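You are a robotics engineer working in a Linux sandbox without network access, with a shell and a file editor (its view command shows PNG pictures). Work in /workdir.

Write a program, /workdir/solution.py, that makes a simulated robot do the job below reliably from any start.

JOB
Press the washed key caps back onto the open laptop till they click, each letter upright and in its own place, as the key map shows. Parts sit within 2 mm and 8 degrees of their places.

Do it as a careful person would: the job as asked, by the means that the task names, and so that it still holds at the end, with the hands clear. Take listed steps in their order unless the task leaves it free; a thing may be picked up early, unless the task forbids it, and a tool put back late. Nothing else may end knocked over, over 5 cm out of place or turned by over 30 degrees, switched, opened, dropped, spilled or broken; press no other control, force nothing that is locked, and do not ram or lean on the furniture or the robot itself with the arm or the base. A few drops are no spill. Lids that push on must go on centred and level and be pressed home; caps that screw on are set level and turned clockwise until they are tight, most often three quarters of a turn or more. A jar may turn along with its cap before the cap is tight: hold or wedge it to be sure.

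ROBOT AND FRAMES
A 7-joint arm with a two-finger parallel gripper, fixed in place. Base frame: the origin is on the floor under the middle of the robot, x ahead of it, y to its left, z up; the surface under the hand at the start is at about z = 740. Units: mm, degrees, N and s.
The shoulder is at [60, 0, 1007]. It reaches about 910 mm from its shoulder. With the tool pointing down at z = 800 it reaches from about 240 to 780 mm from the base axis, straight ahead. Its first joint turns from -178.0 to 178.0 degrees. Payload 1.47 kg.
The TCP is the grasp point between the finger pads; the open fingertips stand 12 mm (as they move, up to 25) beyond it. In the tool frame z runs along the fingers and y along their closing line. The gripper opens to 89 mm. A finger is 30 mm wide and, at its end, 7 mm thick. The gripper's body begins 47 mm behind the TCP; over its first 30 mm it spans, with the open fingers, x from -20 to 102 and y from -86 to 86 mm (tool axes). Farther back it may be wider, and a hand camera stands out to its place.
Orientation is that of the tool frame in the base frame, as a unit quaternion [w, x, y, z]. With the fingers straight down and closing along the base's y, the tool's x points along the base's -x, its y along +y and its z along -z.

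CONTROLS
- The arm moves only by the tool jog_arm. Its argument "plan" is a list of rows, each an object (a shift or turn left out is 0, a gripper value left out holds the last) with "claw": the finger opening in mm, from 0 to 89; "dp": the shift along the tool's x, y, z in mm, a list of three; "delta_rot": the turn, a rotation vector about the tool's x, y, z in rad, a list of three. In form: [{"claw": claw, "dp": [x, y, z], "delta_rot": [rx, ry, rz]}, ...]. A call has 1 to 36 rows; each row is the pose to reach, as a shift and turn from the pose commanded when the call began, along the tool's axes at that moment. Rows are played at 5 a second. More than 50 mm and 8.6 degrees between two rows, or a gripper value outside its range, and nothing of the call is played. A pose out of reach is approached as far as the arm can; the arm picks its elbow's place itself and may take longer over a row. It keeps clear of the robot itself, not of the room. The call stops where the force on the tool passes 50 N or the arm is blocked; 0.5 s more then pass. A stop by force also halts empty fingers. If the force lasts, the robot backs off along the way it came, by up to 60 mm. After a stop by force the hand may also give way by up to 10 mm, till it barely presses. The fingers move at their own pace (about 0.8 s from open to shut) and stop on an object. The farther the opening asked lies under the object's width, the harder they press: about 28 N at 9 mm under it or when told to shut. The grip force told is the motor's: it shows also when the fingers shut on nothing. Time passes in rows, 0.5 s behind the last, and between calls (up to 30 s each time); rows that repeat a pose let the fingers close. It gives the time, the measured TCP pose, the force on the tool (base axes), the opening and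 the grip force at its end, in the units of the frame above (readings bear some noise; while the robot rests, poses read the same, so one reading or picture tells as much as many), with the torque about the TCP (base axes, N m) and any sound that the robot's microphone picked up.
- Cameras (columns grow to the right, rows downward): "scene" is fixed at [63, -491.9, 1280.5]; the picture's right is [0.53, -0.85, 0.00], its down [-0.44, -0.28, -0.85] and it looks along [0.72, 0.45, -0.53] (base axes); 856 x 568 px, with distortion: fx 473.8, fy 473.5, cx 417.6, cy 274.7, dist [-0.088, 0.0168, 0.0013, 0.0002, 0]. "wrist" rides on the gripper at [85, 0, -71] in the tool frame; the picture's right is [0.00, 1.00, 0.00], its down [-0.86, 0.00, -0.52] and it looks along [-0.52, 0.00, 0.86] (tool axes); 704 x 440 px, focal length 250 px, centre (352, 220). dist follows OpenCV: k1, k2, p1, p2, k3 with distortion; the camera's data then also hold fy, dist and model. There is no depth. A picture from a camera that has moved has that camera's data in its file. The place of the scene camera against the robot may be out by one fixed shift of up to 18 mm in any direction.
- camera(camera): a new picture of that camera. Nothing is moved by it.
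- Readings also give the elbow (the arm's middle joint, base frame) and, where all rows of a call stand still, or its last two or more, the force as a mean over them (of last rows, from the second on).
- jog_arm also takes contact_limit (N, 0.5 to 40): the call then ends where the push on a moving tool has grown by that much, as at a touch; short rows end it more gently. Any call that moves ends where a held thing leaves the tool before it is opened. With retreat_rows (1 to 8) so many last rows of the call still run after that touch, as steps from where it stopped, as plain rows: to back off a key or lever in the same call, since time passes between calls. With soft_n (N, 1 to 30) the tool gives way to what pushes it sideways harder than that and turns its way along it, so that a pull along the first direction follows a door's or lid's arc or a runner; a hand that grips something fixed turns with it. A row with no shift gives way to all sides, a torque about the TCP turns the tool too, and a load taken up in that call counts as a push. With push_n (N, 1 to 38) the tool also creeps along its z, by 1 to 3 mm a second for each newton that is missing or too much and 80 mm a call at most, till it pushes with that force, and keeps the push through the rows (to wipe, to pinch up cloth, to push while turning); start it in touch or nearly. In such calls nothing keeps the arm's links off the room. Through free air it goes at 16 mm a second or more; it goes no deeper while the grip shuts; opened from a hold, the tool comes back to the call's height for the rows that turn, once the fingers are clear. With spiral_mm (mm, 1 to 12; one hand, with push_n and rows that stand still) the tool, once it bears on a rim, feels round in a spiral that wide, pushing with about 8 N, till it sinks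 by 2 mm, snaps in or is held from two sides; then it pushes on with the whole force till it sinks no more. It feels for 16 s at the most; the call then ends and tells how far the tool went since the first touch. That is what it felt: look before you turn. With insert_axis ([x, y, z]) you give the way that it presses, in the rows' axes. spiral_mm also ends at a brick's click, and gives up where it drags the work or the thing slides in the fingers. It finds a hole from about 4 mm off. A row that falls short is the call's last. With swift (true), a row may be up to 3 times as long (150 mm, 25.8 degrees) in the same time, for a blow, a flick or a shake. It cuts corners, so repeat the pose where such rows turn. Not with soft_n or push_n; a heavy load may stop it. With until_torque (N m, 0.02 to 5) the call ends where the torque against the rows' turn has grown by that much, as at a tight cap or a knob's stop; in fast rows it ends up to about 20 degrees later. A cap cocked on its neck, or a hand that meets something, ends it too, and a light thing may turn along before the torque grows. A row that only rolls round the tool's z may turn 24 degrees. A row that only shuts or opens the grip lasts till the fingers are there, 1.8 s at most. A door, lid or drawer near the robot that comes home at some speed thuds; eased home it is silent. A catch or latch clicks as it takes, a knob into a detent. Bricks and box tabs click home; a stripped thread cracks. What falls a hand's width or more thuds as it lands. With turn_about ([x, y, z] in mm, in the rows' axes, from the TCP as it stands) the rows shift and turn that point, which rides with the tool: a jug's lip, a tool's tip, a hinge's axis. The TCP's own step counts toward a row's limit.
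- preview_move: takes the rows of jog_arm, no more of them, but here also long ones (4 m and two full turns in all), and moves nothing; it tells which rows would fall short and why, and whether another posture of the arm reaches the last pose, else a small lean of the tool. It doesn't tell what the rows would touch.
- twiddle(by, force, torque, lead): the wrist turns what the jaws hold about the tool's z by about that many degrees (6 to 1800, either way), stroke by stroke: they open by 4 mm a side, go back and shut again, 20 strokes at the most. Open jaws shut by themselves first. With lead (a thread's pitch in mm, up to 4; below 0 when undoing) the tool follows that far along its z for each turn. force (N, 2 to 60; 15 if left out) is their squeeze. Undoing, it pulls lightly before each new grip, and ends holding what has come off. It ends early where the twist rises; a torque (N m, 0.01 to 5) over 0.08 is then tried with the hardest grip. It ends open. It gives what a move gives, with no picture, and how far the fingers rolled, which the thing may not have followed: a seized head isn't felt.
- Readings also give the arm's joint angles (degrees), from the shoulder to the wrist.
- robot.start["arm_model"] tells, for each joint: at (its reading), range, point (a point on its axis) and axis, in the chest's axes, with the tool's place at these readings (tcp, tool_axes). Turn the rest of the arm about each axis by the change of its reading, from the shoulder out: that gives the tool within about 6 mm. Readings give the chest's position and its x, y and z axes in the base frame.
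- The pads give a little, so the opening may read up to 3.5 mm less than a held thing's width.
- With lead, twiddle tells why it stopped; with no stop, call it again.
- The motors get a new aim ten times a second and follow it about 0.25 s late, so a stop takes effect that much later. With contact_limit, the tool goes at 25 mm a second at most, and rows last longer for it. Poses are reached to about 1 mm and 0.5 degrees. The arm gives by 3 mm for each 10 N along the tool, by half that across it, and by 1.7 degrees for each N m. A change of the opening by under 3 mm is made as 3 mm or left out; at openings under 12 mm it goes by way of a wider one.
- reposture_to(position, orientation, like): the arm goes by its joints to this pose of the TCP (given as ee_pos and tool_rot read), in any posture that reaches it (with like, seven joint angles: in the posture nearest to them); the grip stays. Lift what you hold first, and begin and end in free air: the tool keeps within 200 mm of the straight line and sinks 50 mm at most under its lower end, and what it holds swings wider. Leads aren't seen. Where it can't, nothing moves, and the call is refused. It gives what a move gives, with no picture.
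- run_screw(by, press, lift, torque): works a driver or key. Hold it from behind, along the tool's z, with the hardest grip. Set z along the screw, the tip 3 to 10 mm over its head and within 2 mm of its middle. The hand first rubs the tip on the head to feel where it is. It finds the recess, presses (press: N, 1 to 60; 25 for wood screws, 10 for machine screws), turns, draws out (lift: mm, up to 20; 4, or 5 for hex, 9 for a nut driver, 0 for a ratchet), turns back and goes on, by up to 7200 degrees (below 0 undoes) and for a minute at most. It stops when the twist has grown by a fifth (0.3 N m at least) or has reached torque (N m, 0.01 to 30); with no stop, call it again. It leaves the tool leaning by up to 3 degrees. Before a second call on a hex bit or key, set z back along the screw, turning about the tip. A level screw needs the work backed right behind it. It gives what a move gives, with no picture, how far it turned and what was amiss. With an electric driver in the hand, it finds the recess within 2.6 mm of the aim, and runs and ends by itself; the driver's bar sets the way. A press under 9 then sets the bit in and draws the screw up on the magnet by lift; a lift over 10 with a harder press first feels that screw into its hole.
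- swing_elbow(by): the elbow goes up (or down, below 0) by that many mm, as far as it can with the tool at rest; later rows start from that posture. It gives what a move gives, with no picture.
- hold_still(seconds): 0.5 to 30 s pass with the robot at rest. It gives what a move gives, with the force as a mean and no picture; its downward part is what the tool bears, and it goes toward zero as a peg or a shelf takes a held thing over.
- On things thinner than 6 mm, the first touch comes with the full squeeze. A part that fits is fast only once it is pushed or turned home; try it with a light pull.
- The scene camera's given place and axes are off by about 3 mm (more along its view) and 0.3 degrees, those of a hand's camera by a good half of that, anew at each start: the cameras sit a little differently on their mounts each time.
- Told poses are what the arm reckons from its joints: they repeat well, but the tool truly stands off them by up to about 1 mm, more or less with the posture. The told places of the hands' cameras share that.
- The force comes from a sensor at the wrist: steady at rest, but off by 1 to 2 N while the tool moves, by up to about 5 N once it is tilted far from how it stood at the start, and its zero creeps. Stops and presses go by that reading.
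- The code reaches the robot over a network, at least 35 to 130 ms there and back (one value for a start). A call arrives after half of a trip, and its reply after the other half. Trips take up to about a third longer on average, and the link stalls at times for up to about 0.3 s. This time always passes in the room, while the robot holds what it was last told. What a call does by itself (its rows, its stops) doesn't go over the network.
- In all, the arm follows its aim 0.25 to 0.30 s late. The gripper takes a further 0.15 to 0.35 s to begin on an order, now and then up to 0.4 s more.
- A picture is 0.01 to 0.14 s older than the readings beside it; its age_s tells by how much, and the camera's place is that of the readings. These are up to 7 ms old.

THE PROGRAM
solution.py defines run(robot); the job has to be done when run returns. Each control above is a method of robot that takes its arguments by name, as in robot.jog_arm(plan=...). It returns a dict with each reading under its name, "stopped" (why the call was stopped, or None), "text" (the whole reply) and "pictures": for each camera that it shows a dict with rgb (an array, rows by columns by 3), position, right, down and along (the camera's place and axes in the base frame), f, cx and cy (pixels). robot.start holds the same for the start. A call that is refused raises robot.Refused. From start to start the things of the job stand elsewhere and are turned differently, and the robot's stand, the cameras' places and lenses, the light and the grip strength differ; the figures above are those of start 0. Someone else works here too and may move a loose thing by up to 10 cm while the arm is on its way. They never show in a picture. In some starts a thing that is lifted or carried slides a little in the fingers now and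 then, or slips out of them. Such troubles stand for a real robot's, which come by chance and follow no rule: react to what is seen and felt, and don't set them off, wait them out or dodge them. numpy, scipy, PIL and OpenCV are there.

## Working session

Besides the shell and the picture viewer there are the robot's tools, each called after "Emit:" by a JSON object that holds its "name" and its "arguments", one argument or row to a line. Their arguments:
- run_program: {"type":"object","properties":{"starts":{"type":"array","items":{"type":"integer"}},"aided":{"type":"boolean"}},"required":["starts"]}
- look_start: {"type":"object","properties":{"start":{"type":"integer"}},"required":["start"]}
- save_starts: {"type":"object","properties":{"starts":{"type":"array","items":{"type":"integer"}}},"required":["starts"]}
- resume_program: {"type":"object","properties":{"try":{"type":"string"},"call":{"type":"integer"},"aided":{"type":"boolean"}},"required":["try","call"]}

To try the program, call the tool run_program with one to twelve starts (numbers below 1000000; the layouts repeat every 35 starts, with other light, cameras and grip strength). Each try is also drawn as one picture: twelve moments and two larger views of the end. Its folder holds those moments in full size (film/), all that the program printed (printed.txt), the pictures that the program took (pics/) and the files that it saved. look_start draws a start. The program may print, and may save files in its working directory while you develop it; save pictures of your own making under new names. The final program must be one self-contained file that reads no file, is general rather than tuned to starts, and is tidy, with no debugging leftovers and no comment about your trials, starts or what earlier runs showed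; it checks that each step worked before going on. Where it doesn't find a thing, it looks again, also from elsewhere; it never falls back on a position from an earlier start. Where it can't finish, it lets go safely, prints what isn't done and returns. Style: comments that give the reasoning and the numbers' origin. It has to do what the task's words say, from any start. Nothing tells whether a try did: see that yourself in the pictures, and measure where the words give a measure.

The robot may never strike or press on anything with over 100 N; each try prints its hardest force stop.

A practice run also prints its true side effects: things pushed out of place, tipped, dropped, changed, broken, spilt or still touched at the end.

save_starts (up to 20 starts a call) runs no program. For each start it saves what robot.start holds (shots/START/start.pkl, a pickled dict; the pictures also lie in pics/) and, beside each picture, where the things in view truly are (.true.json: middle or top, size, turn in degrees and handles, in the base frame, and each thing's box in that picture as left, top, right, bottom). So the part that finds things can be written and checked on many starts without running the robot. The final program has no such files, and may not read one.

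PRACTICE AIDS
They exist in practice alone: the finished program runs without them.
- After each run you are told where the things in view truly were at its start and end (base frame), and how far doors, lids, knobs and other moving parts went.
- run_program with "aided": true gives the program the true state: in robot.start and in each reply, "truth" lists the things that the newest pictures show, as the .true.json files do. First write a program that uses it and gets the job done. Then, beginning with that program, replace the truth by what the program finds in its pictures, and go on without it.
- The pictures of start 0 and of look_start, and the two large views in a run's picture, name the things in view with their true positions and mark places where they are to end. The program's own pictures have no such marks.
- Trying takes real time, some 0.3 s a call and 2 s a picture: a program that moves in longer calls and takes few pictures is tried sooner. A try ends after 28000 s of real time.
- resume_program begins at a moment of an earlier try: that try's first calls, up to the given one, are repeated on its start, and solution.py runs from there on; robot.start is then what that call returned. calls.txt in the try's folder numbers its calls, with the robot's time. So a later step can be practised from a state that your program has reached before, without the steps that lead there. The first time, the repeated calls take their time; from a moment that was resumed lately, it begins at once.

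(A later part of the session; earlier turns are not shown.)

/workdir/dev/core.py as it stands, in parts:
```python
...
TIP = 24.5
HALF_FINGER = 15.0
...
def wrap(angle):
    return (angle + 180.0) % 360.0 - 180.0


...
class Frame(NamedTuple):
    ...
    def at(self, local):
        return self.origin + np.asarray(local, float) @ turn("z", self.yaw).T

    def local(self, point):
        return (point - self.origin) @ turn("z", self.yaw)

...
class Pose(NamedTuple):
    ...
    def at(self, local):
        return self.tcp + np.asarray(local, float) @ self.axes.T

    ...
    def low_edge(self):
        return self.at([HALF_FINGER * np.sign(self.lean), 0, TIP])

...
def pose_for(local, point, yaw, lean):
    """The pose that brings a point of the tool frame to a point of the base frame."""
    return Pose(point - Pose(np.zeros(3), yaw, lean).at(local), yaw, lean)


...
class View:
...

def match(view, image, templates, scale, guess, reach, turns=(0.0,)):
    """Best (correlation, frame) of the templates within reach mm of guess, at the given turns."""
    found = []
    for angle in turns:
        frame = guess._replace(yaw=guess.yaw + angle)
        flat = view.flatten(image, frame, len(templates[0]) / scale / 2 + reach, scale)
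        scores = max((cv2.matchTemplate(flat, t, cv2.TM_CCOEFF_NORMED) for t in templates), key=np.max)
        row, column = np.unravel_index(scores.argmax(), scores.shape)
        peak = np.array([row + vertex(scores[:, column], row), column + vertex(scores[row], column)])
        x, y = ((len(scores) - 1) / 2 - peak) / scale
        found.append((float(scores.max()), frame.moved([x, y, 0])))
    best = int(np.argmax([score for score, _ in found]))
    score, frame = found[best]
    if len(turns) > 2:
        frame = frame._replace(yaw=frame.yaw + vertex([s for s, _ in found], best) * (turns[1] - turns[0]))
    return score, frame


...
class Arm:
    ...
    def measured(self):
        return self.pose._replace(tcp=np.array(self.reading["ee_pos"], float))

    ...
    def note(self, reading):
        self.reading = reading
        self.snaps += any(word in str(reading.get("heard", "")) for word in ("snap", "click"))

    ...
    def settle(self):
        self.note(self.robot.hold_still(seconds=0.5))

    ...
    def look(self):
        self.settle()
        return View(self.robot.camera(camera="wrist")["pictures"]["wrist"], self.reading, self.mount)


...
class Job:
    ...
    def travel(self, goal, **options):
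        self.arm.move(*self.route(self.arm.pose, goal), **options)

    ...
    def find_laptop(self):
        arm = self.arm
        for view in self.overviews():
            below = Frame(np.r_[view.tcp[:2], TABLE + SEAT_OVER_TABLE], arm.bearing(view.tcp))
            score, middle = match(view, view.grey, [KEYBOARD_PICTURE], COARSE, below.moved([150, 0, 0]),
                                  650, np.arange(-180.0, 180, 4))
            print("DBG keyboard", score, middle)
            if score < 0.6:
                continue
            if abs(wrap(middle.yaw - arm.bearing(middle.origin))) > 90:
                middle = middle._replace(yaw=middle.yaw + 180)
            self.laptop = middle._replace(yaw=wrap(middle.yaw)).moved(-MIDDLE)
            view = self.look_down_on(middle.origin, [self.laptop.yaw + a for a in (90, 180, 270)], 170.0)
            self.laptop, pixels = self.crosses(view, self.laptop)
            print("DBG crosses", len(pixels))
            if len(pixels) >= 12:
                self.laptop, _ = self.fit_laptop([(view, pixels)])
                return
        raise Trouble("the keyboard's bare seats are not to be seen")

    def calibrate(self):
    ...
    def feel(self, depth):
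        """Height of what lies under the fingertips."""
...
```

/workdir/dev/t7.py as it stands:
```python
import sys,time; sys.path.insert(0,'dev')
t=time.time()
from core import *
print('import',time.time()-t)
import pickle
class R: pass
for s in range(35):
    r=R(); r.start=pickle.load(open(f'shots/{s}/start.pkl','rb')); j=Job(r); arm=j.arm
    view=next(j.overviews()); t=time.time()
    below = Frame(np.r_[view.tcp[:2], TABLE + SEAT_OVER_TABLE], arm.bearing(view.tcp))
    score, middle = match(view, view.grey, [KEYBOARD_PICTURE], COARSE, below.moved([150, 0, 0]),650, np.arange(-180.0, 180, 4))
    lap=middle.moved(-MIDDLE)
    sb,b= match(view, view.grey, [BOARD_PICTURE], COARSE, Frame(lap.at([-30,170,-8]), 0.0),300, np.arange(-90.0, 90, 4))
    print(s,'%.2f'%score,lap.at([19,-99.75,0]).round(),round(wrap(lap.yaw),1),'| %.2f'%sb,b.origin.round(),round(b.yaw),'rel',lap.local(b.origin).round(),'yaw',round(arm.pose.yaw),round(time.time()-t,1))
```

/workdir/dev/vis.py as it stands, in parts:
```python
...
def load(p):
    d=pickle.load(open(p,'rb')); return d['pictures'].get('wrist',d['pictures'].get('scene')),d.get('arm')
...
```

```bash
cd /workdir; python3 - <<'E'
s=open('dev/core.py').read()
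s=s.replace('''def match(view, image''','''def correlate(flat, template):
    """Normalised correlation; a floor of 2 grey levels keeps blank areas from scoring."""
    even = np.full(template.shape, 1 / template.size, np.float32)
    flat = flat - flat.mean()
    mean, square = (cv2.matchTemplate(f, even, cv2.TM_CCORR) for f in (flat, flat * flat))
    unit = (template - template.mean()) / template.std() / template.size
    return cv2.matchTemplate(flat, unit, cv2.TM_CCORR) / np.sqrt(np.maximum(square - mean * mean, 0) + 4)


def match(view, image''')
s=s.replace("max((cv2.matchTemplate(flat, t, cv2.TM_CCOEFF_NORMED) for t in templates), key=np.max)","max((correlate(flat, t) for t in templates), key=np.max)")
open('dev/core.py','w').write(s)
E
python3 dev/t7.py
```

```text
import 0.8098952770233154
0 0.62 [ 649. -270.  761.] -0.1 | 0.71 [553.  15. 753.] 13 rel [-78. 185.  -8.] yaw 0 1.2
1 0.63 [ 648. -276.  761.] -0.7 | 0.88 [621. -29. 753.] -7 rel [-11. 147.  -8.] yaw 0 1.1
2 0.63 [ 646. -222.  761.] 0.2 | 0.80 [559.  54. 753.] 13 rel [-67. 177.  -8.] yaw 0 1.2
3 0.66 [ 650. -273.  761.] 0.3 | 0.89 [520.  -8. 753.] -2 rel [-110.  166.   -8.] yaw -360 1.2
4 0.63 [ 599. -224.  761.] 0.1 | 0.67 [886.  53. 753.] -27 rel [307. 176.  -8.] yaw 0 1.2
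5 0.61 [ 644. -220.  761.] -0.1 | 0.78 [518.  69. 753.] 8 rel [-107.  189.   -8.] yaw 0 1.3
6 0.66 [ 798. -223.  761.] 0.1 | 0.85 [678.  30. 753.] -7 rel [-101.  154.   -8.] yaw -360 1.2
7 0.62 [ 647. -275.  761.] 0.3 | 0.85 [711.  -6. 753.] -2 rel [ 85. 169.  -8.] yaw 0 1.2
8 0.65 [ 700. -274.  761.] -0.4 | 0.57 [987. -30. 753.] 23 rel [304. 147.  -8.] yaw -360 1.3
9 0.65 [ 599. -173.  761.] 0.2 | 0.57 [872.  74. 753.] -27 rel [293. 147.  -8.] yaw 0 1.0
10 0.48 [ 696. -224.  761.] -0.7 | 0.73 [694.  73. 753.] -3 rel [ 14. 197.  -8.] yaw 0 1.2
11 0.64 [ 651. -223.  761.] 0.1 | 0.64 [664.  17. 753.] -20 rel [ 32. 140.  -8.] yaw -360 1.2
12 0.62 [ 752. -273.  761.] 0.5 | 0.65 [1036.  -33.  753.] 22 rel [305. 138.  -8.] yaw -360 1.2
13 0.63 [ 601. -325.  761.] 0.2 | 0.78 [505. -61. 753.] 9 rel [-76. 165.  -8.] yaw 0 1.2
14 0.63 [ 648. -276.  761.] -0.1 | 0.86 [647.  -9. 753.] -15 rel [ 18. 168.  -8.] yaw 0 1.2
15 0.63 [ 645. -173.  761.] -0.7 | 0.73 [540.  96. 753.] -17 rel [-89. 168.  -8.] yaw 0 1.2
16 0.61 [ 748. -173.  761.] -0.0 | 0.66 [1052.   84.  753.] -33 rel [323. 157.  -8.] yaw 0 1.2
17 0.49 [ 752. -257.  761.] 1.0 | 0.81 [678.  12. 753.] 5 rel [-51. 170.  -8.] yaw 0 1.3
18 0.63 [ 647. -273.  761.] 0.7 | 0.57 [711. -68. 753.] 12 rel [ 85. 105.  -8.] yaw -360 1.2
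19 0.64 [ 650. -175.  761.] 1.0 | 0.75 [655.  67. 753.] 4 rel [ 27. 142.  -8.] yaw -360 1.3
20 0.61 [ 647. -269.  761.] -0.4 | 0.88 [604.  19. 753.] 7 rel [-26. 189.  -8.] yaw 0 1.0
21 0.55 [651. 193. 761.] 45.2 | 0.79 [482. 442. 753.] 35 rel [ 76. 196.  -8.] yaw 0 1.2
22 0.69 [ 750. -226.  761.] -0.0 | 0.83 [634.  31. 753.] -14 rel [-96. 157.  -8.] yaw -360 1.2
23 0.65 [ 750. -273.  761.] -0.1 | 0.85 [693.  -9. 753.] 19 rel [-39. 164.  -8.] yaw -360 1.2
24 0.61 [ 699. -322.  761.] 0.4 | 0.81 [732. -55. 753.] -13 rel [ 53. 167.  -8.] yaw 0 1.2
25 0.63 [ 646. -171.  761.] -0.4 | 0.76 [593. 130. 753.] -1 rel [-37. 201.  -8.] yaw 0 1.3
26 0.60 [ 748. -117.  761.] 0.5 | 0.54 [1027.  144.  753.] -26 rel [300. 159.  -8.] yaw 0 1.2
27 0.61 [ 650. -124.  761.] -0.3 | 0.87 [549. 147. 753.] 1 rel [-83. 170.  -8.] yaw 0 1.2
28 0.65 [ 698. -222.  761.] 0.4 | 0.82 [601.  52. 753.] -27 rel [-76. 176.  -8.] yaw -360 1.2
29 0.59 [ 597. -276.  761.] -0.4 | 0.71 [570.  16. 753.] 13 rel [-10. 191.  -8.] yaw -360 1.2
30 0.62 [ 748. -172.  761.] 0.3 | 0.59 [1040.   85.  753.] -59 rel [313. 156.  -8.] yaw 0 1.3
31 0.57 [ 649. -124.  761.] 0.3 | 0.83 [647. 163. 753.] 2 rel [ 19. 187.  -8.] yaw 0 1.0
32 0.62 [ 597. -174.  761.] 0.2 | 0.57 [884.  60. 753.] -42 rel [307. 134.  -8.] yaw 0 1.2
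33 0.67 [ 649. -224.  761.] 0.5 | 0.83 [625.  73. 753.] -13 rel [ -3. 198.  -8.] yaw 0 1.2
34 0.61 [ 653. -176.  761.] -0.2 | 0.83 [674.  93. 753.] -6 rel [ 39. 169.  -8.] yaw 0 1.2
```

```bash
cd /workdir; python3 - <<'E'
s=open('dev/core.py').read()
s=s.replace("if score < 0.6:\n                continue\n            if abs(wrap(middle","if score < 0.45:\n                continue\n            if abs(wrap(middle")
s=s.replace('''        return View(self.robot.camera(camera="wrist")["pictures"]["wrist"], self.reading, self.mount)
''','''        view = View(self.robot.camera(camera="wrist")["pictures"]["wrist"], self.reading, self.mount)
        self.n = getattr(self, "n", 0) + 1; print("DBG look", self.n, round(self.reading["clock"])); __import__("pickle").dump((view.picture, {k: v for k, v in self.reading.items() if k != "pictures"}, self.mount.copy()), open(f"v{self.n}.pkl", "wb"))  # DBG
        return view
''')
open('dev/core.py','w').write(s)
E
cp dev/core.py solution.py
```

```text
(no output)
```

Emit:
{"name": "run_program", "arguments": {
  "starts": [0]
}}

```text
start 0: the program ran to its end; ended at 505 s after 433 calls; force stops 0; side effects: none; picture: runs/008_start0/film.png
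truly, at the start (base frame, mm): key cap middle [506.0, 37.0, 757.0], turned -77.0 degrees; key cap middle [475.0, -9.0, 757.0], turned -77.0 degrees; key cap middle [514.0, 0.0, 757.0], turned -77.0 degrees; key cap middle [601.0, -18.0, 757.0], turned 13.0 degrees; key cap middle [592.0, 19.0, 757.0], turned -77.0 degrees; key cap middle [622.0, 65.0, 757.0], turned -77.0 degrees; key cap middle [583.0, 56.0, 757.0], turned -77.0 degrees; key cap middle [523.0, -37.0, 757.0], turned -77.0 degrees; key cap middle [553.0, 10.0, 757.0], turned 13.0 degrees; key cap middle [544.0, 47.0, 757.0], turned -77.0 degrees; key cap middle [484.0, -46.0, 757.0], turned -77.0 degrees; key cap middle [631.0, 28.0, 757.0], turned -167.0 degrees; key cap middle [467.0, 28.0, 757.0], turned 13.0 degrees; key cap middle [562.0, -27.0, 757.0], turned -167.0 degrees; key cap middle [640.0, -9.0, 757.0], turned -77.0 degrees; kit tray middle [605.0, 260.0, 757.0], turned -90.0 degrees
truly, at the end (base frame, mm): key cap middle [632.0, -175.0, 760.0], turned -88.0 degrees; key cap middle [632.0, -194.0, 760.0], turned -90.0 degrees; key cap middle [632.0, -213.0, 760.0], turned -89.0 degrees; key cap middle [632.0, -232.0, 760.0], turned -89.0 degrees; key cap middle [632.0, -251.0, 760.0], turned -92.0 degrees; key cap middle [613.0, -180.0, 760.0], turned -90.0 degrees; key cap middle [613.0, -199.0, 760.0], turned -90.0 degrees; key cap middle [613.0, -218.0, 760.0], turned -90.0 degrees; key cap middle [613.0, -237.0, 760.0], turned -90.0 degrees; key cap middle [613.0, -256.0, 760.0], turned -90.0 degrees; key cap middle [484.0, -46.0, 757.0], turned -77.0 degrees; key cap middle [594.0, -209.0, 760.0], turned -90.0 degrees; key cap middle [467.0, 28.0, 757.0], turned 13.0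 degrees; key cap middle [594.0, -247.0, 760.0], turned -90.0 degrees; key cap middle [640.0, -9.0, 757.0], turned -77.0 degrees; open laptop middle [651.0, -275.0, 814.0], turned -90.0 degrees
look 58 446
DBG look 59 449
DBG cap G 0.857 [643.1  -7.9 759. ] 99.9
DBG cap B 0.879 [647.1 -17.2 756.4] -170.9
DBG peg level -1.4839421321931354
C: cap not found
DBG grasp B -171 -360 0.0 0.788 0.802
DBG look 60 460
DBG hover 0.724 [-0.35  0.35  0.  ] 8.0 [40.3, 49.8, -53.2, 96.7, 46.8, 58.0, -39.3]
B: the cap is not where it was
DBG look 61 465
DBG board 0.8230873346328735 Frame(origin=array([554.47523167,   9.63477791, 758.5       ]), yaw=np.float64(13.029777602635221))
DBG look 62 468
DBG look 63 470
DBG cap G 0.832 [643.2  -8.3 758.2] 94.7
DBG cap B 0.88 [646.3 -17.4 756.5] -171.0
DBG peg level -1.8596562953389935
Z: cap not found
DBG look 64 482
DBG board 0.8236094117164612 Frame(origin=array([554.47082525,   9.80298419, 758.5       ]), yaw=np.float64(13.027619406679028))
DBG look 65 486
DBG look 66 488
DBG cap B 0.88 [646.5 -17.  757.6] -171.1
DBG cap G 0.852 [642.8  -8.1 759.4] 95.2
DBG peg level -0.725886142009756
C: cap not found
DBG grasp B -171 -360 0.0 0.788 0.802
DBG look 67 500
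DBG hover 0.728 [-1.83  0.44  0.  ] 8.0 [35.6, 44.9, -45.6, 97.9, 39.3, 53.6, -35.2]
B: the cap is not where it was
DBG look 68 505
DBG marks 15 [0.69 0.18 0.  ] [0.11 0.23 0.  ]
DBG seated Q 0.971 [0.3  0.32 0.  ] 3.6
DBG marks 15 [0.69 0.18 0.  ] [0.11 0.23 0.  ]
DBG seated W 0.962 [-0.02  0.43  0.  ] -0.6
DBG marks 15 [0.69 0.18 0.  ] [0.11 0.23 0.  ]
DBG seated E 0.96 [0.   0.35 0.  ] 0.5
DBG marks 15 [0.69 0.18 0.  ] [0.11 0.23 0.  ]
DBG seated R 0.962 [0.25 0.07 0.  ] 2.5
DBG marks 15 [0.69 0.18 0.  ] [0.11 0.23 0.  ]
DBG seated T 0.964 [-0.03 -0.02  0.  ] -2.8
DBG marks 15 [0.69 0.18 0.  ] [0.11 0.23 0.  ]
DBG seated A 0.973 [-0.05 -0.    0.  ] 0.2
DBG marks 15 [0.69 0.18 0.  ] [0.11 0.23 0.  ]
DBG seated S 0.974 [0.02 0.05 0.  ] 0.5
DBG marks 15 [0.69 0.18 0.  ] [0.11 0.23 0.  ]
DBG seated D 0.968 [-0.09  0.32  0.  ] -1.2
DBG marks 15 [0.69 0.18 0.  ] [0.11 0.23 0.  ]
DBG seated F 0.965 [ 0.19 -0.05  0.  ] -0.7
DBG marks 15 [0.69 0.18 0.  ] [0.11 0.23 0.  ]
DBG seated G 0.952 [0.09 0.   0.  ] -1.0
DBG marks 15 [0.69 0.18 0.  ] [0.11 0.23 0.  ]
DBG seated Z 0.653 [-3.4  -4.52  0.  ] 8.0
DBG marks 15 [0.69 0.18 0.  ] [0.11 0.23 0.  ]
DBG seated X 0.968 [ 0.06 -0.23  0.  ] 0.1
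DBG marks 15 [0.69 0.18 0.  ] [0.11 0.23 0.  ]
DBG seated C 0.733 [-3.14 -4.23  0.  ] 3.1
DBG marks 15 [0.69 0.18 0.  ] [0.11 0.23 0.  ]
DBG seated V 0.957 [-0.25 -0.33  0.  ] -0.5
DBG marks 15 [0.69 0.18 0.  ] [0.11 0.23 0.  ]
DBG seated B 0.874 [-4.  -3.3  0. ] -0.3
done: QWERTASDFGXV 12
```

```bash
cd /workdir; head -220 runs/008_start0/printed.txt
```

```text
DBG keyboard 0.6162927746772766 Frame(origin=array([ 611.58417256, -212.62541344,  761.        ]), yaw=np.float64(-0.1073806113613558))
DBG look 1 6
DBG crosses 15
DBG fit [ 6.32961e+02 -1.77186e+02  7.58946e+02 -9.80000e-02  0.00000e+00
  0.00000e+00  0.00000e+00 -1.00000e-03 -0.00000e+00 -0.00000e+00] [-0.  0. -0.] 0.3
DBG look 2 9
DBG look 3 13
DBG look 4 18
DBG seen [15, 15, 15]
DBG fit [ 6.31831e+02 -1.75303e+02  7.59822e+02 -2.70000e-02  2.33200e+00
 -9.49000e-01  4.00000e-03  1.00000e-03 -2.00000e-03 -1.00000e-03] [-0.03  0.08 -0.12 -0.05 -0.16  0.11  0.09  0.05  0.01] 0.5
DBG feel [-0.2, 0.4, 2.6] [ 531.8 -165.2  754.7]
DBG touch error -0.6221925263774892
DBG look 5 28
DBG board 0.8552713990211487 Frame(origin=array([553.84598213,   9.89910497, 758.5       ]), yaw=np.float64(13.190027475182593))
DBG look 6 30
DBG look 7 33
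DBG cap E 0.984 [514.7   1.  758.3] 14.4
DBG cap W 0.983 [475.6  -8.1 758.2] 13.4
DBG cap Q 0.992 [506.2  38.1 758.3] 14.5
DBG cap S 0.981 [584.4  56.1 758.4] 15.3
DBG cap X 0.8 [626.8  66.4 758. ] 105.3
DBG cap G 0.977 [545.4  47.  758.4] 15.6
DBG cap D 0.979 [523.3 -36.2 758. ] 14.4
DBG cap R 0.984 [601.7 -18.2 757.6] 102.7
DBG cap T 0.975 [593.   19.1 757.8] 12.6
DBG cap F 0.98 [553.9  10.1 758.4] 103.6
DBG cap B 0.862 [646.1 -18.  755.8] -175.0
DBG cap V 0.978 [562.4 -27.1 757.9] -77.0
DBG peg level -1.06253141418955
DBG grasp Q -166 -180 0.0 0.574 0.805
DBG look 8 42
DBG hover 0.909 [-0.51 -0.41  0.  ] 0.7 [75.6, 41.7, -72.8, 129.1, 54.3, 51.4, -47.3]
DBG grip 16.4 16.7 [2.000e-02 1.000e-02 2.182e+01] [-0.1, 0.5, -0.1]
DBG look 9 52
DBG held 0.902 [-0.42 -0.4   0.  ] 5.8 16.4 [28.1, 57.3, -61.7, 92.3, 55.0, 65.1, -47.7]
DBG marks 10 [-0.12 -0.01  0.  ] [0.07 0.07 0.  ]
DBG set True [ 0.18 -0.39  1.2 ] [0.1, 0.0, 0.4]
DBG look 10 60
DBG marks 11 [ 0.08 -0.43  0.  ] [0.12 0.06 0.  ]
DBG seated Q 0.949 [-0.01  0.58  0.  ] 0.4
DBG press 9.0 1 [ 0.62 -0.1   3.15] [0.0, 0.6, 1.1] snap
DBG grasp W -167 -180 0.0 0.524 0.814
DBG look 11 70
DBG hover 0.897 [-0.55 -0.06  0.  ] -0.1 [74.5, 35.4, -74.9, 136.2, 51.2, 46.3, -51.0]
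DBG grip 16.4 16.9 [-0.09 -0.58 21.46] [0.2, 0.3, -0.1]
DBG look 12 81
DBG held 0.885 [-0.35 -0.61  0.  ] 1.5 16.4 [24.3, 56.9, -59.4, 90.4, 53.4, 64.7, -48.3]
DBG marks 10 [-0.62 -0.26  0.  ] [0.33 0.24 0.  ]
DBG set True [0.16 0.18 1.3 ] [0.2, 0.4, 0.3]
DBG look 13 87
DBG marks 9 [-0.04 -0.15  0.  ] [0.13 0.12 0.  ]
DBG seated W 0.935 [-0.15  0.37  0.  ] -0.7
DBG press 9.0 1 [ 0.43 -0.1   2.95] [0.0, 0.7, 1.4] snap
DBG grasp E -166 -180 0.0 0.584 0.824
DBG look 14 96
DBG hover 0.903 [-0.8  -0.11  0.  ] 1.4 [66.7, 36.9, -68.1, 128.5, 49.3, 47.6, -48.9]
DBG grip 16.4 16.5 [-0.34 -0.4  21.05] [0.3, 0.3, 0.1]
DBG look 15 107
DBG held 0.901 [-0.14 -0.38  0.  ] 4.3 16.4 [20.6, 56.1, -57.1, 88.8, 51.3, 64.0, -48.7]
DBG marks 8 [-0.28  0.18  0.  ] [0.1  0.25 0.  ]
DBG set False [-0.02  0.19  1.  ] [0.0, 0.4, 2.4]
DBG look 16 115
DBG marks 8 [-0.1  -0.04  0.  ] [0.14 0.16 0.  ]
DBG seated E 0.949 [-0.09  0.39  0.  ] 3.6
DBG press 9.0 1 [ 0.14 -0.6   3.15] [0.1, 0.4, 1.5] snap
DBG grasp R -167 -270 0.0 0.719 0.835
DBG look 17 124
DBG hover 0.962 [-0.02  1.94  0.  ] 0.8 [48.9, 46.8, -59.2, 107.8, 49.8, 55.7, -46.5]
DBG grip 16.4 16.6 [4.100e-01 2.000e-02 2.089e+01] [0.1, 0.1, 0.1]
DBG look 18 134
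DBG held 0.97 [-0.34 -0.22  0.  ] 0.2 16.4 [22.2, 64.7, -67.1, 85.8, 61.9, 71.3, 36.2]
DBG marks 10 [ 0.33 -0.12  0.  ] [0.03 0.24 0.  ]
DBG set False [ 1.09 -0.25  1.3 ] [0.1, -0.1, 1.5]
DBG look 19 142
DBG marks 10 [-0.16 -0.02  0.  ] [0.06 0.37 0.  ]
DBG seated R 0.975 [-0.04  0.05  0.  ] 2.5
DBG press 9.0 1 [0.69 0.16 3.15] [0.1, 0.4, 1.1] snap
DBG grasp T -257 -270 0.0 0.705 0.846
DBG look 20 152
DBG hover 0.985 [-1.06  0.95  0.  ] -0.2 [59.4, 54.4, -68.6, 108.9, 59.3, 62.0, 42.5]
DBG grip 16.4 15.9 [-0.2  -0.34 22.12] [-0.1, 0.2, 0.0]
DBG look 21 161
DBG held 0.975 [-0.22  0.11  0.  ] -0.4 16.4 [18.1, 63.7, -64.4, 83.2, 59.4, 70.7, 36.1]
DBG marks 8 [-0.07  0.27  0.  ] [0.03 0.27 0.  ]
DBG set True [-0.24 -1.24  1.4 ] [0.0, 1.0, 0.6]
DBG look 22 170
DBG marks 9 [0.07 0.53 0.  ] [0.15 0.34 0.  ]
DBG seated T 0.982 [ 0.24 -0.27  0.  ] -2.0
DBG press 9.0 1 [ 0.   -0.15  3.15] [0.0, 0.2, 0.9] snap
DBG look 23 180
DBG board 0.8512415289878845 Frame(origin=array([553.75310703,  10.0557594 , 758.5       ]), yaw=np.float64(13.22489130642968))
DBG look 24 184
DBG look 25 186
DBG cap A 0.891 [623.1  65.  758.1] 11.0
DBG cap B 0.879 [647.6 -17.7 756.3] -172.2
DBG cap S 0.981 [584.3  55.9 758.6] 12.6
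DBG cap X 0.882 [631.5  27.7 758.6] -76.3
DBG cap G 0.98 [545.3  46.8 758.7] 12.8
DBG cap D 0.978 [523.6 -36.3 758.4] 15.1
DBG cap F 0.976 [554.    9.8 758.7] 102.5
DBG cap V 0.981 [562.5 -27.2 758.2] -77.2
DBG peg level -0.7165182515033734
DBG grasp A -169 -180 0.0 0.757 0.78
DBG look 26 195
DBG hover 0.906 [-1.16  0.11  0.  ] 3.9 [158.4, -36.1, -148.0, 103.8, -25.0, 47.1, 11.6]
DBG grip 16.4 16.6 [ 0.04 -0.36 21.48] [0.0, 0.1, -0.3]
DBG look 27 205
DBG held 0.934 [ 0.08 -0.29  0.  ] 2.8 16.4 [131.8, -39.6, -144.4, 99.3, -28.2, 50.2, -0.7]
DBG marks 13 [-0.15  0.07  0.  ] [0.17 0.45 0.  ]
DBG set True [ 0.14 -0.44  1.2 ] [-0.2, 0.3, 0.1]
DBG look 28 212
DBG marks 12 [-0.01  0.27  0.  ] [0.06 0.19 0.  ]
DBG seated A 0.961 [-0.4   0.03  0.  ] 0.8
DBG press 9.0 1 [ 0.02 -0.06  3.05] [0.0, 0.5, 1.0] snap
DBG grasp S -167 -180 0.0 0.696 0.789
DBG look 29 222
DBG hover 0.933 [-0.63 -0.06  0.  ] 3.4 [145.5, -33.2, -136.5, 113.8, -31.4, 45.0, 14.3]
DBG grip 16.4 16.5 [2.000e-02 5.000e-02 2.132e+01] [0.0, 0.4, -0.2]
DBG look 30 231
DBG held 0.899 [ 0.07 -0.28  0.  ] 3.2 16.4 [130.5, -40.6, -144.6, 97.7, -28.1, 50.8, -3.0]
DBG marks 11 [0.08 0.22 0.  ] [0.09 0.2  0.  ]
DBG set True [0.49 0.2  1.4 ] [0.0, 0.3, 0.3]
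DBG look 31 240
DBG marks 11 [ 0.06 -0.16  0.  ] [0.1  0.19 0.  ]
DBG seated S 0.962 [0.05 0.02 0.  ] 0.6
DBG press 9.0 1 [ 0.33 -0.06  3.15] [0.1, 0.1, 1.3] snap
DBG grasp D -165 -180 0.0 0.6 0.8
DBG look 32 249
DBG hover 0.916 [-0.92  0.42  0.  ] 1.3 [127.0, -23.5, -131.7, 128.7, -28.1, 38.2, 0.0]
DBG grip 16.4 16.5 [ 0.2   0.26 21.71] [0.0, 0.2, 0.0]
DBG look 33 259
DBG held 0.894 [-0.05 -0.59  0.  ] 1.7 16.4 [128.4, -42.4, -143.3, 95.4, -29.8, 52.3, -4.1]
DBG marks 12 [-0.02 -0.08  0.  ] [0.11 0.61 0.  ]
DBG set True [-0.74  0.21  1.4 ] [-0.1, 0.2, 0.4]
DBG look 34 267
DBG marks 10 [0.13 0.01 0.  ] [0.08 0.2  0.  ]
DBG seated D 0.971 [0.05 0.36 0.  ] 0.2
DBG press 9.0 1 [1.14 0.24 3.25] [-0.9, 0.6, 0.3] snap
DBG grasp F -167 -270 0.0 0.645 0.811
DBG look 35 276
DBG hover 0.953 [-0.04  0.5   0.  ] 1.9 [133.4, -29.5, -131.0, 121.9, -32.6, 42.2, 10.6]
DBG grip 16.4 16.5 [-0.12  0.22 20.93] [0.2, 0.6, 0.3]
DBG look 36 286
DBG held 0.959 [-0.43 -0.35  0.  ] 2.0 16.4 [133.5, -40.7, -151.6, 94.1, -22.8, 50.6, 80.0]
DBG marks 6 [ 0.13 -0.13  0.  ] [0.06 0.13 0.  ]
DBG set False [0.72 0.13 1.2 ] [0.2, 0.7, 1.4]
DBG look 37 293
DBG marks 7 [ 0.16 -0.08  0.  ] [0.06 0.19 0.  ]
DBG seated F 0.98 [0.07 0.26 0.  ] -1.4
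DBG press 9.0 1 [ 0.59 -0.5   3.25] [0.0, 0.1, 1.2] snap
DBG grasp G -257 -270 0.0 0.635 0.823
DBG look 38 302
DBG hover 0.974 [-0.98  0.35  0.  ] -2.0 [144.6, -24.7, -138.7, 124.1, -25.0, 39.4, 99.7]
DBG grip 16.4 15.9 [-0.33  0.23 20.19] [0.4, 0.8, -0.1]
DBG look 39 313
DBG held 0.966 [ 0.41 -0.32  0.  ] 3.9 16.4 [131.6, -42.6, -150.6, 91.4, -24.2, 52.2, 78.8]
DBG marks 4 [0.19 0.22 0.  ] [0.06 0.18 0.  ]
DBG set True [0.13 1.04 1.2 ] [-0.1, 0.6, 0.5]
DBG look 40 321
DBG marks 5 [0.07 0.26 0.  ] [0.12 0.17 0.  ]
DBG seated G 0.978 [ 0.01 -0.27  0.  ] -2.5
DBG press 9.0 1 [1.2  0.1  3.35] [-0.1, 0.5, 1.1] snap
DBG look 41 332
DBG board 0.8377755284309387 Frame(origin=array([554.31420554,   9.51380329, 758.5       ]), yaw=np.float64(13.11052689541441))
DBG look 42 335
DBG look 43 338
DBG cap Q 0.834 [643.4  -7.3 759.1] 118.7
DBG cap B 0.877 [645.9 -17.4 757.2] -172.8
DBG cap V 0.98 [562.2 -26.7 758.9] -77.6
DBG peg level -0.3330770893682029
Z: cap not found
DBG grasp X -166 -90 0.0 0.765 0.767
DBG look 44 349
DBG hover 0.817 [-0.61 -0.72  0.  ] -2.1 [151.0, -37.9, -143.6, 103.0, -28.7, 48.1, 6.9]
DBG grip 16.4 16.7 [-0.17  0.03 20.79] [-0.1, 0.6, 0.1]
DBG look 45 359
DBG held 0.904 [1.43 0.03 0.  ] -0.9 16.4 [117.3, -44.8, -130.4, 100.8, -40.9, 53.9, -86.5]
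DBG marks 11 [ 0.07 -0.24  0.  ] [0.1  0.24 0.  ]
DBG set False [0.75 0.13 1.4 ] [0.1, 0.5, 2.4]
DBG look 46 365
DBG marks 10 [0.01 0.16 0.  ] [0.06 0.17 0.  ]
DBG seated X 0.956 [-0.04 -0.1   0.  ] -0.3
DBG press 9.0 1 [ 0.39 -0.42  3.25] [-0.4, 0.2, 1.2] snap
DBG look 47 376
DBG board 0.8309483528137207 Frame(origin=array([554.57467137,   9.75749725, 758.5       ]), yaw=np.float64(13.022482904354238))
DBG look 48 378
DBG look 49 381
DBG cap Q 0.832 [643.8  -7.7 758.2] 116.0
DBG cap B 0.884 [646.4 -17.7 756.2] -172.2
DBG cap V 0.979 [562.1 -26.9 758.8] -77.4
DBG cap G 0.84 [643.   -8.5 758.2] 94.5
DBG peg level -0.999426049782187
C: cap not found
DBG grasp V -167 -90 0.0 0.658 0.79
DBG look 50 393
DBG hover 0.858 [-0.17 -0.28  0.  ] -2.4 [143.3, -25.3, -145.6, 120.8, -21.6, 39.5, -1.4]
DBG grip 16.8 15.9 [-0.19  0.47 21.57] [0.1, 0.7, 0.1]
DBG look 51 402
DBG held 0.914 [ 0.14 -0.65  0.  ] -8.0 16.8 [121.3, -43.3, -138.8, 96.9, -33.7, 52.8, -94.9]
DBG marks 13 [-0.07 -0.11  0.  ] [0.11 0.38 0.  ]
DBG set True [-0.18  0.1   1.5 ] [0.0, 0.6, 0.4]
DBG look 52 410
DBG marks 13 [ 0.26 -0.36  0.  ] [0.09 0.21 0.  ]
DBG seated V 0.963 [-0.21 -0.29  0.  ] -1.1
DBG press 9.0 1 [ 0.61 -0.82  3.15] [-0.1, 0.7, 0.7] snap
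DBG grasp B -82 -270 0.0 0.787 0.802
DBG look 53 420
DBG hover 0.494 [3.99 0.26 0.  ] 5.0 [140.6, -45.1, -134.0, 98.1, -38.9, 53.4, -76.3]
B: the cap is not where it was
DBG look 54 426
DBG board 0.8281459212303162 Frame(origin=array([554.44348698,   9.82051582, 758.5       ]), yaw=np.float64(13.033026995432538))
DBG look 55 429
DBG look 56 432
DBG cap G 0.852 [642.9  -8.2 759.1] 98.6
DBG cap B 0.877 [646.9 -17.6 756.4] -170.5
DBG peg level -1.4259884138185157
Z: cap not found
DBG look 57 443
DBG board 0.8203075528144836 Frame(origin=array([554.29837587,   9.85233863, 758.5       ]), yaw=np.float64(13.003109803403383))
```

View /workdir/runs/008_start0/film.png

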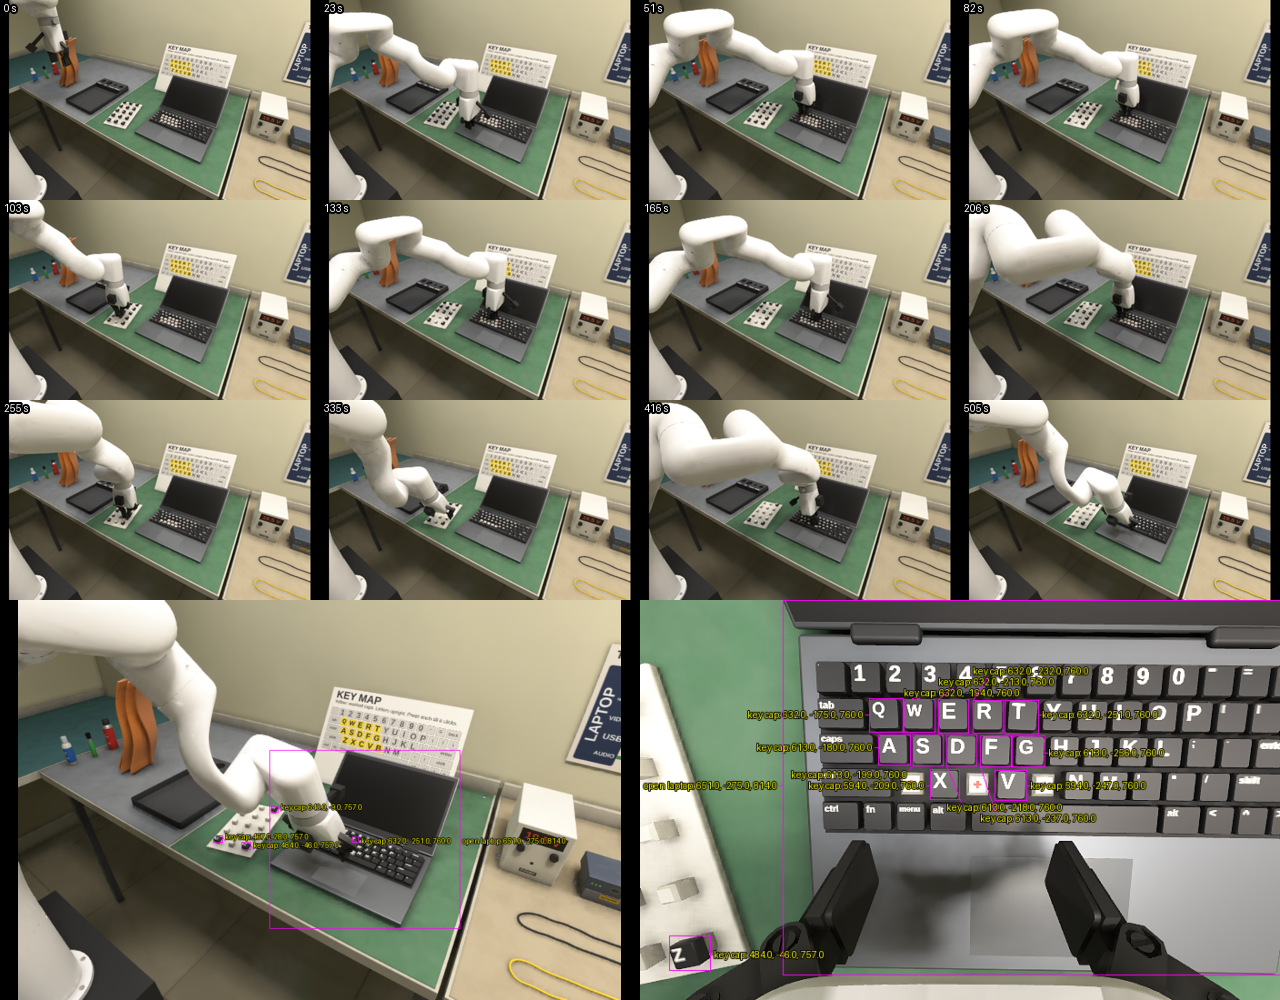

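```bash
cd /workdir; cat > dev/show.py <<'E'
import sys,pickle,cv2,numpy as np
run=sys.argv[1]; ids=sys.argv[2:]
ims=[]
for i in ids:
    p,r,m=pickle.load(open(f'runs/{run}/v{i}.pkl','rb')); im=p['rgb'][...,::-1].copy(); cv2.putText(im,str(i),(5,20),0,0.7,(0,255,255),2); ims.append(im)
if len(ims)%2 and len(ims)>1: ims.append(ims[0]*0)
out=ims[0] if len(ims)==1 else np.vstack([np.hstack(ims[i:i+2]) for i in range(0,len(ims),2)])
if len(ims)==1: out=cv2.resize(out,None,fx=2,fy=2,interpolation=cv2.INTER_CUBIC)
cv2.imwrite('out/show.png',out)
E
python3 dev/show.py 008_start0 5 6 7 8 9 10
```

```text
(no output)
```

View /workdir/out/show.png

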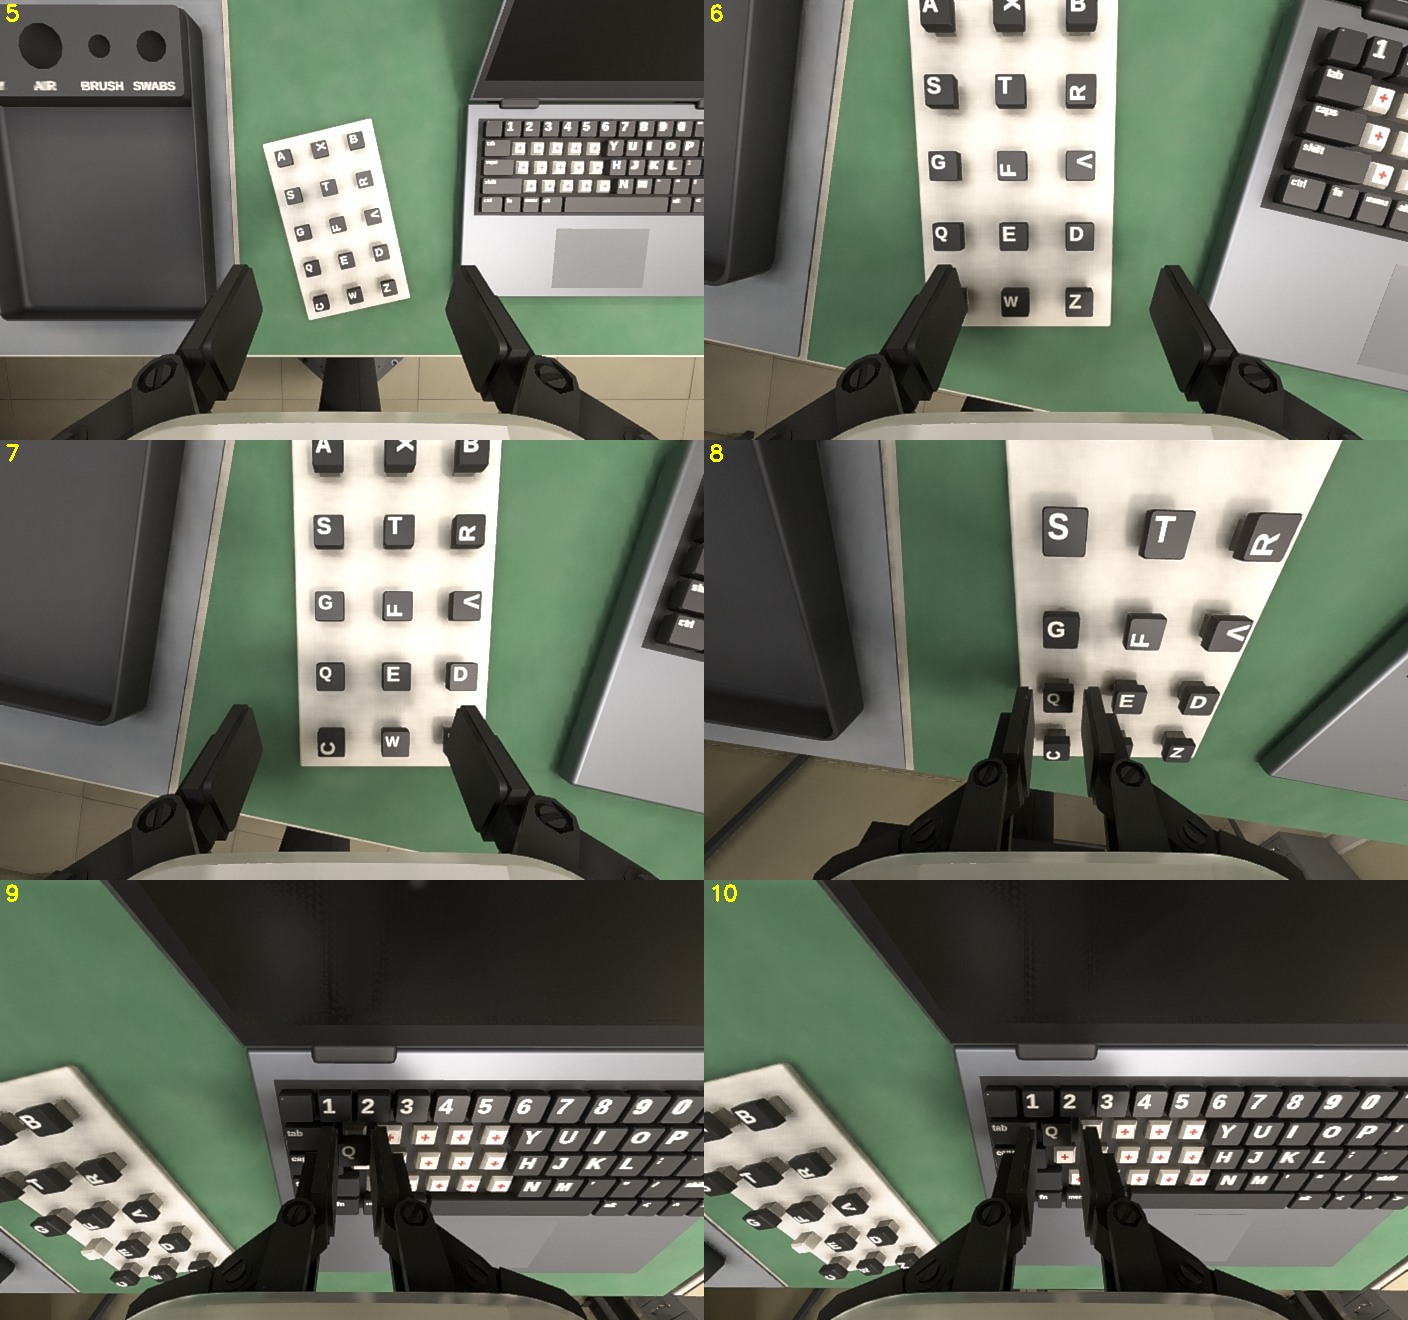

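```bash
cd /workdir; grep -n -A12 "swing" runs/007_start0/calls.txt | head -30; grep -n -i "elbow" runs/007_start0/printed.txt | head; 
cat > solution.py <<'E'
import sys; sys.path.insert(0,'/workdir/dev')
from core import *
def run(robot):
    j=Job(robot); arm=j.arm
    j.find_laptop(); j.calibrate()
    print(j.laptop)
    o=robot.swing_elbow(by=200); print(o['text']); arm.note(o)
    def touch(name,local,yaw,lean,claw):
        p=j.laptop.at(local)
        j.travel(pose_for([HALF_FINGER*np.sign(lean),0,TIP],p,yaw,lean),claw=claw,linger=2)
        z=j.feel(14)
        arm.settle()
        print('TOUCH',name,yaw,lean,claw,round(z,2),arm.measured.low_edge.round(2),arm.reading['wrist_force'],arm.reading['width'],arm.reading['joint angles'],arm.reading['elbow'])
    y=arm.pose.yaw
    for yaw in (y,-180):
        for claw in (16,24,0):
            touch('palm',[-100,10,4],yaw,0,claw)
        touch('palm',[-100,10,4],yaw,15,0)
        touch('palm',[-100,10,4],yaw,-15,0)
        touch('palm',[-100,10,4],yaw,8,16)
        touch('keys',[-19,-130,11],yaw,0,16)
        touch('keys',[-19,-119,11],yaw,15,0)
        p=j.laptop.local(np.array([553,10,769.]))
        touch('peg',p,yaw,0,0)
        p=j.laptop.local(np.array([450,-100,750.]))
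        touch('mat',p,yaw,0,16)
E
```

```text
9:9 15.0 s swing_elbow
10:10 16.6 s swing_elbow
11-11 18.6 s jog_arm
12-12 19.6 s hold_still
13-13 19.6 s camera
14-14 21.1 s jog_arm
15-15 22.1 s hold_still
16-16 22.2 s camera
17-17 23.6 s jog_arm
18-18 24.6 s hold_still
19-19 24.7 s camera
20-20 26.7 s jog_arm
21-21 27.8 s hold_still
22-22 27.8 s camera
15:elbow: [248.1, 222.0, 1069.9]
26:elbow: [206.0, -141.0, 1224.9]
37:elbow: [195.9, -32.9, 1269.9]
49:elbow: [206.1, -140.0, 1225.0]
```

Emit:
{"name": "run_program", "arguments": {
  "starts": [0]
}}

```text
start 0: the program ran to its end; ended at 179 s after 100 calls; force stops 0; side effects: none; picture: runs/009_start0/film.png
truly, at the start (base frame, mm): key cap middle [506.0, 37.0, 757.0], turned -77.0 degrees; key cap middle [475.0, -9.0, 757.0], turned -77.0 degrees; key cap middle [514.0, 0.0, 757.0], turned -77.0 degrees; key cap middle [601.0, -18.0, 757.0], turned 13.0 degrees; key cap middle [592.0, 19.0, 757.0], turned -77.0 degrees; key cap middle [622.0, 65.0, 757.0], turned -77.0 degrees; key cap middle [583.0, 56.0, 757.0], turned -77.0 degrees; key cap middle [523.0, -37.0, 757.0], turned -77.0 degrees; key cap middle [553.0, 10.0, 757.0], turned 13.0 degrees; key cap middle [544.0, 47.0, 757.0], turned -77.0 degrees; key cap middle [484.0, -46.0, 757.0], turned -77.0 degrees; key cap middle [631.0, 28.0, 757.0], turned -167.0 degrees; key cap middle [467.0, 28.0, 757.0], turned 13.0 degrees; key cap middle [562.0, -27.0, 757.0], turned -167.0 degrees; key cap middle [640.0, -9.0, 757.0], turned -77.0 degrees; kit tray middle [605.0, 260.0, 757.0], turned -90.0 degrees
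truly, at the end (base frame, mm): key cap middle [475.0, -9.0, 757.0], turned -77.0 degrees; key cap middle [514.0, 0.0, 757.0], turned -77.0 degrees; key cap middle [523.0, -37.0, 757.0], turned -77.0 degrees; key cap middle [484.0, -46.0, 757.0], turned -77.0 degrees; key cap middle [467.0, 28.0, 757.0], turned 13.0 degrees; white drying board middle [553.0, 10.0, 749.0], turned -77.0 degrees; open laptop middle [651.0, -275.0, 814.0], turned -90.0 degrees; kit tray middle [605.0, 260.0, 757.0], turned -90.0 degrees
eys -270.09719745725914 15 0 762.45 [ 612.89 -294.15  762.45] [0.0, 0.6, 2.6] 0.0 [-22.6, 48.4, -13.3, 75.6, 24.5, 67.1, 46.3] [289.0, -107.9, 1162.9]
DBG feel [0.1, 0.5, 1.9] [552.9  10.5 759.7]
TOUCH peg -270.09719745725914 0 0 759.7 [552.9  10.5 759.7] [0.5, 0.6, 2.2] 0.0 [16.2, 21.6, -15.1, 123.0, 9.4, 36.6, 84.8] [213.0, 30.1, 1261.1]
DBG feel [-1.0, 0.4, 2.4] [450.7 -99.7 740.7]
TOUCH mat -270.09719745725914 0 16 740.7 [450.6 -99.7 740.7] [-0.9, 0.6, 2.3] 15.6 [7.7, 11.6, -20.9, 142.9, 9.2, 26.6, 69.1] [168.0, -4.0, 1284.1]
DBG feel [-1.0, 0.7, 2.5] [ 531.3 -165.3  754.7]
TOUCH palm -180 0 16 754.7 [ 531.3 -165.3  754.7] [-0.9, 0.7, 2.3] 16.0 [-9.2, 22.8, -10.2, 121.5, 6.6, 36.3, -23.9] [216.9, -35.0, 1257.0]
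DBG feel [-0.6, 0.8, 2.4] [ 531.3 -165.5  754.8]
TOUCH palm -180 0 24 754.8 [ 531.3 -165.5  754.8] [-0.5, 0.9, 2.7] 24.0 [-9.3, 22.8, -10.2, 121.6, 6.6, 36.2, -23.9] [217.1, -34.9, 1257.1]
DBG feel [-0.4, 0.7, 2.1] [ 531.6 -165.5  753.9]
TOUCH palm -180 0 0 753.9 [ 531.6 -165.5  753.9] [-0.3, 0.6, 2.3] 0.0 [-9.4, 22.8, -10.1, 121.8, 6.6, 35.8, -23.9] [217.9, -35.0, 1256.9]
DBG feel [-0.8, 0.4, 2.7] [ 531.74782079 -165.5         753.95253158]
TOUCH palm -180 15 0 753.95 [ 531.75 -165.5   753.95] [-1.1, 0.5, 2.6] 0.0 [-7.4, 30.0, -11.6, 107.6, 1.4, 57.4, -19.0] [248.0, -35.2, 1235.1]
DBG feel [-0.6, 0.5, 2.3] [ 531.75217921 -165.2         754.05253158]
TOUCH palm -180 -15 0 754.05 [ 531.75 -165.2   754.05] [-0.4, 0.5, 2.3] 0.0 [-16.2, 18.9, -2.3, 132.4, 20.9, 15.3, -37.7] [198.0, -42.0, 1267.1]
DBG feel [-1.3, 0.3, 2.8] [ 531.84428006 -165.7         754.7508358 ]
TOUCH palm -180 8 16 754.75 [ 531.84 -165.7   754.75] [-0.9, 0.3, 2.6] 16.0 [-8.3, 25.0, -11.1, 116.1, 3.0, 46.9, -20.8] [226.8, -35.1, 1251.1]
DBG feel [-0.1, 0.3, 1.9] [ 612.8 -305.5  763.3]
TOUCH keys -180 0 16 763.3 [ 612.8 -305.5  763.3] [0.6, -0.2, 2.4] 16.0 [-21.3, 43.6, -9.9, 84.9, 8.7, 52.3, -33.9] [280.0, -96.0, 1184.1]
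DBG feel [-0.6, 0.8, 2.2] [ 612.84782079 -294.3         762.45253158]
TOUCH keys -180 15 0 762.45 [ 612.85 -294.3   762.45] [-0.7, 0.7, 2.5] 0.0 [-18.6, 53.1, -12.3, 66.5, 3.1, 74.4, -28.2] [308.0, -95.0, 1142.2]
DBG feel [0.0, 0.3, 2.2] [553.7  10.2 759.3]
TOUCH peg -180 0 0 759.3 [553.7  10.2 759.3] [0.6, 0.3, 2.7] 0.0 [6.4, 21.0, -5.3, 122.9, 3.1, 36.3, -0.9] [213.2, 11.9, 1261.8]
DBG feel [-0.8, 0.5, 2.6] [450.  -99.7 740.8]
TOUCH mat -180 0 16 740.8 [450.  -99.7 740.8] [-0.7, 0.4, 2.5] 16.0 [-3.4, 10.9, -10.4, 143.1, 4.4, 26.3, -17.3] [165.1, -16.1, 1285.0]
```

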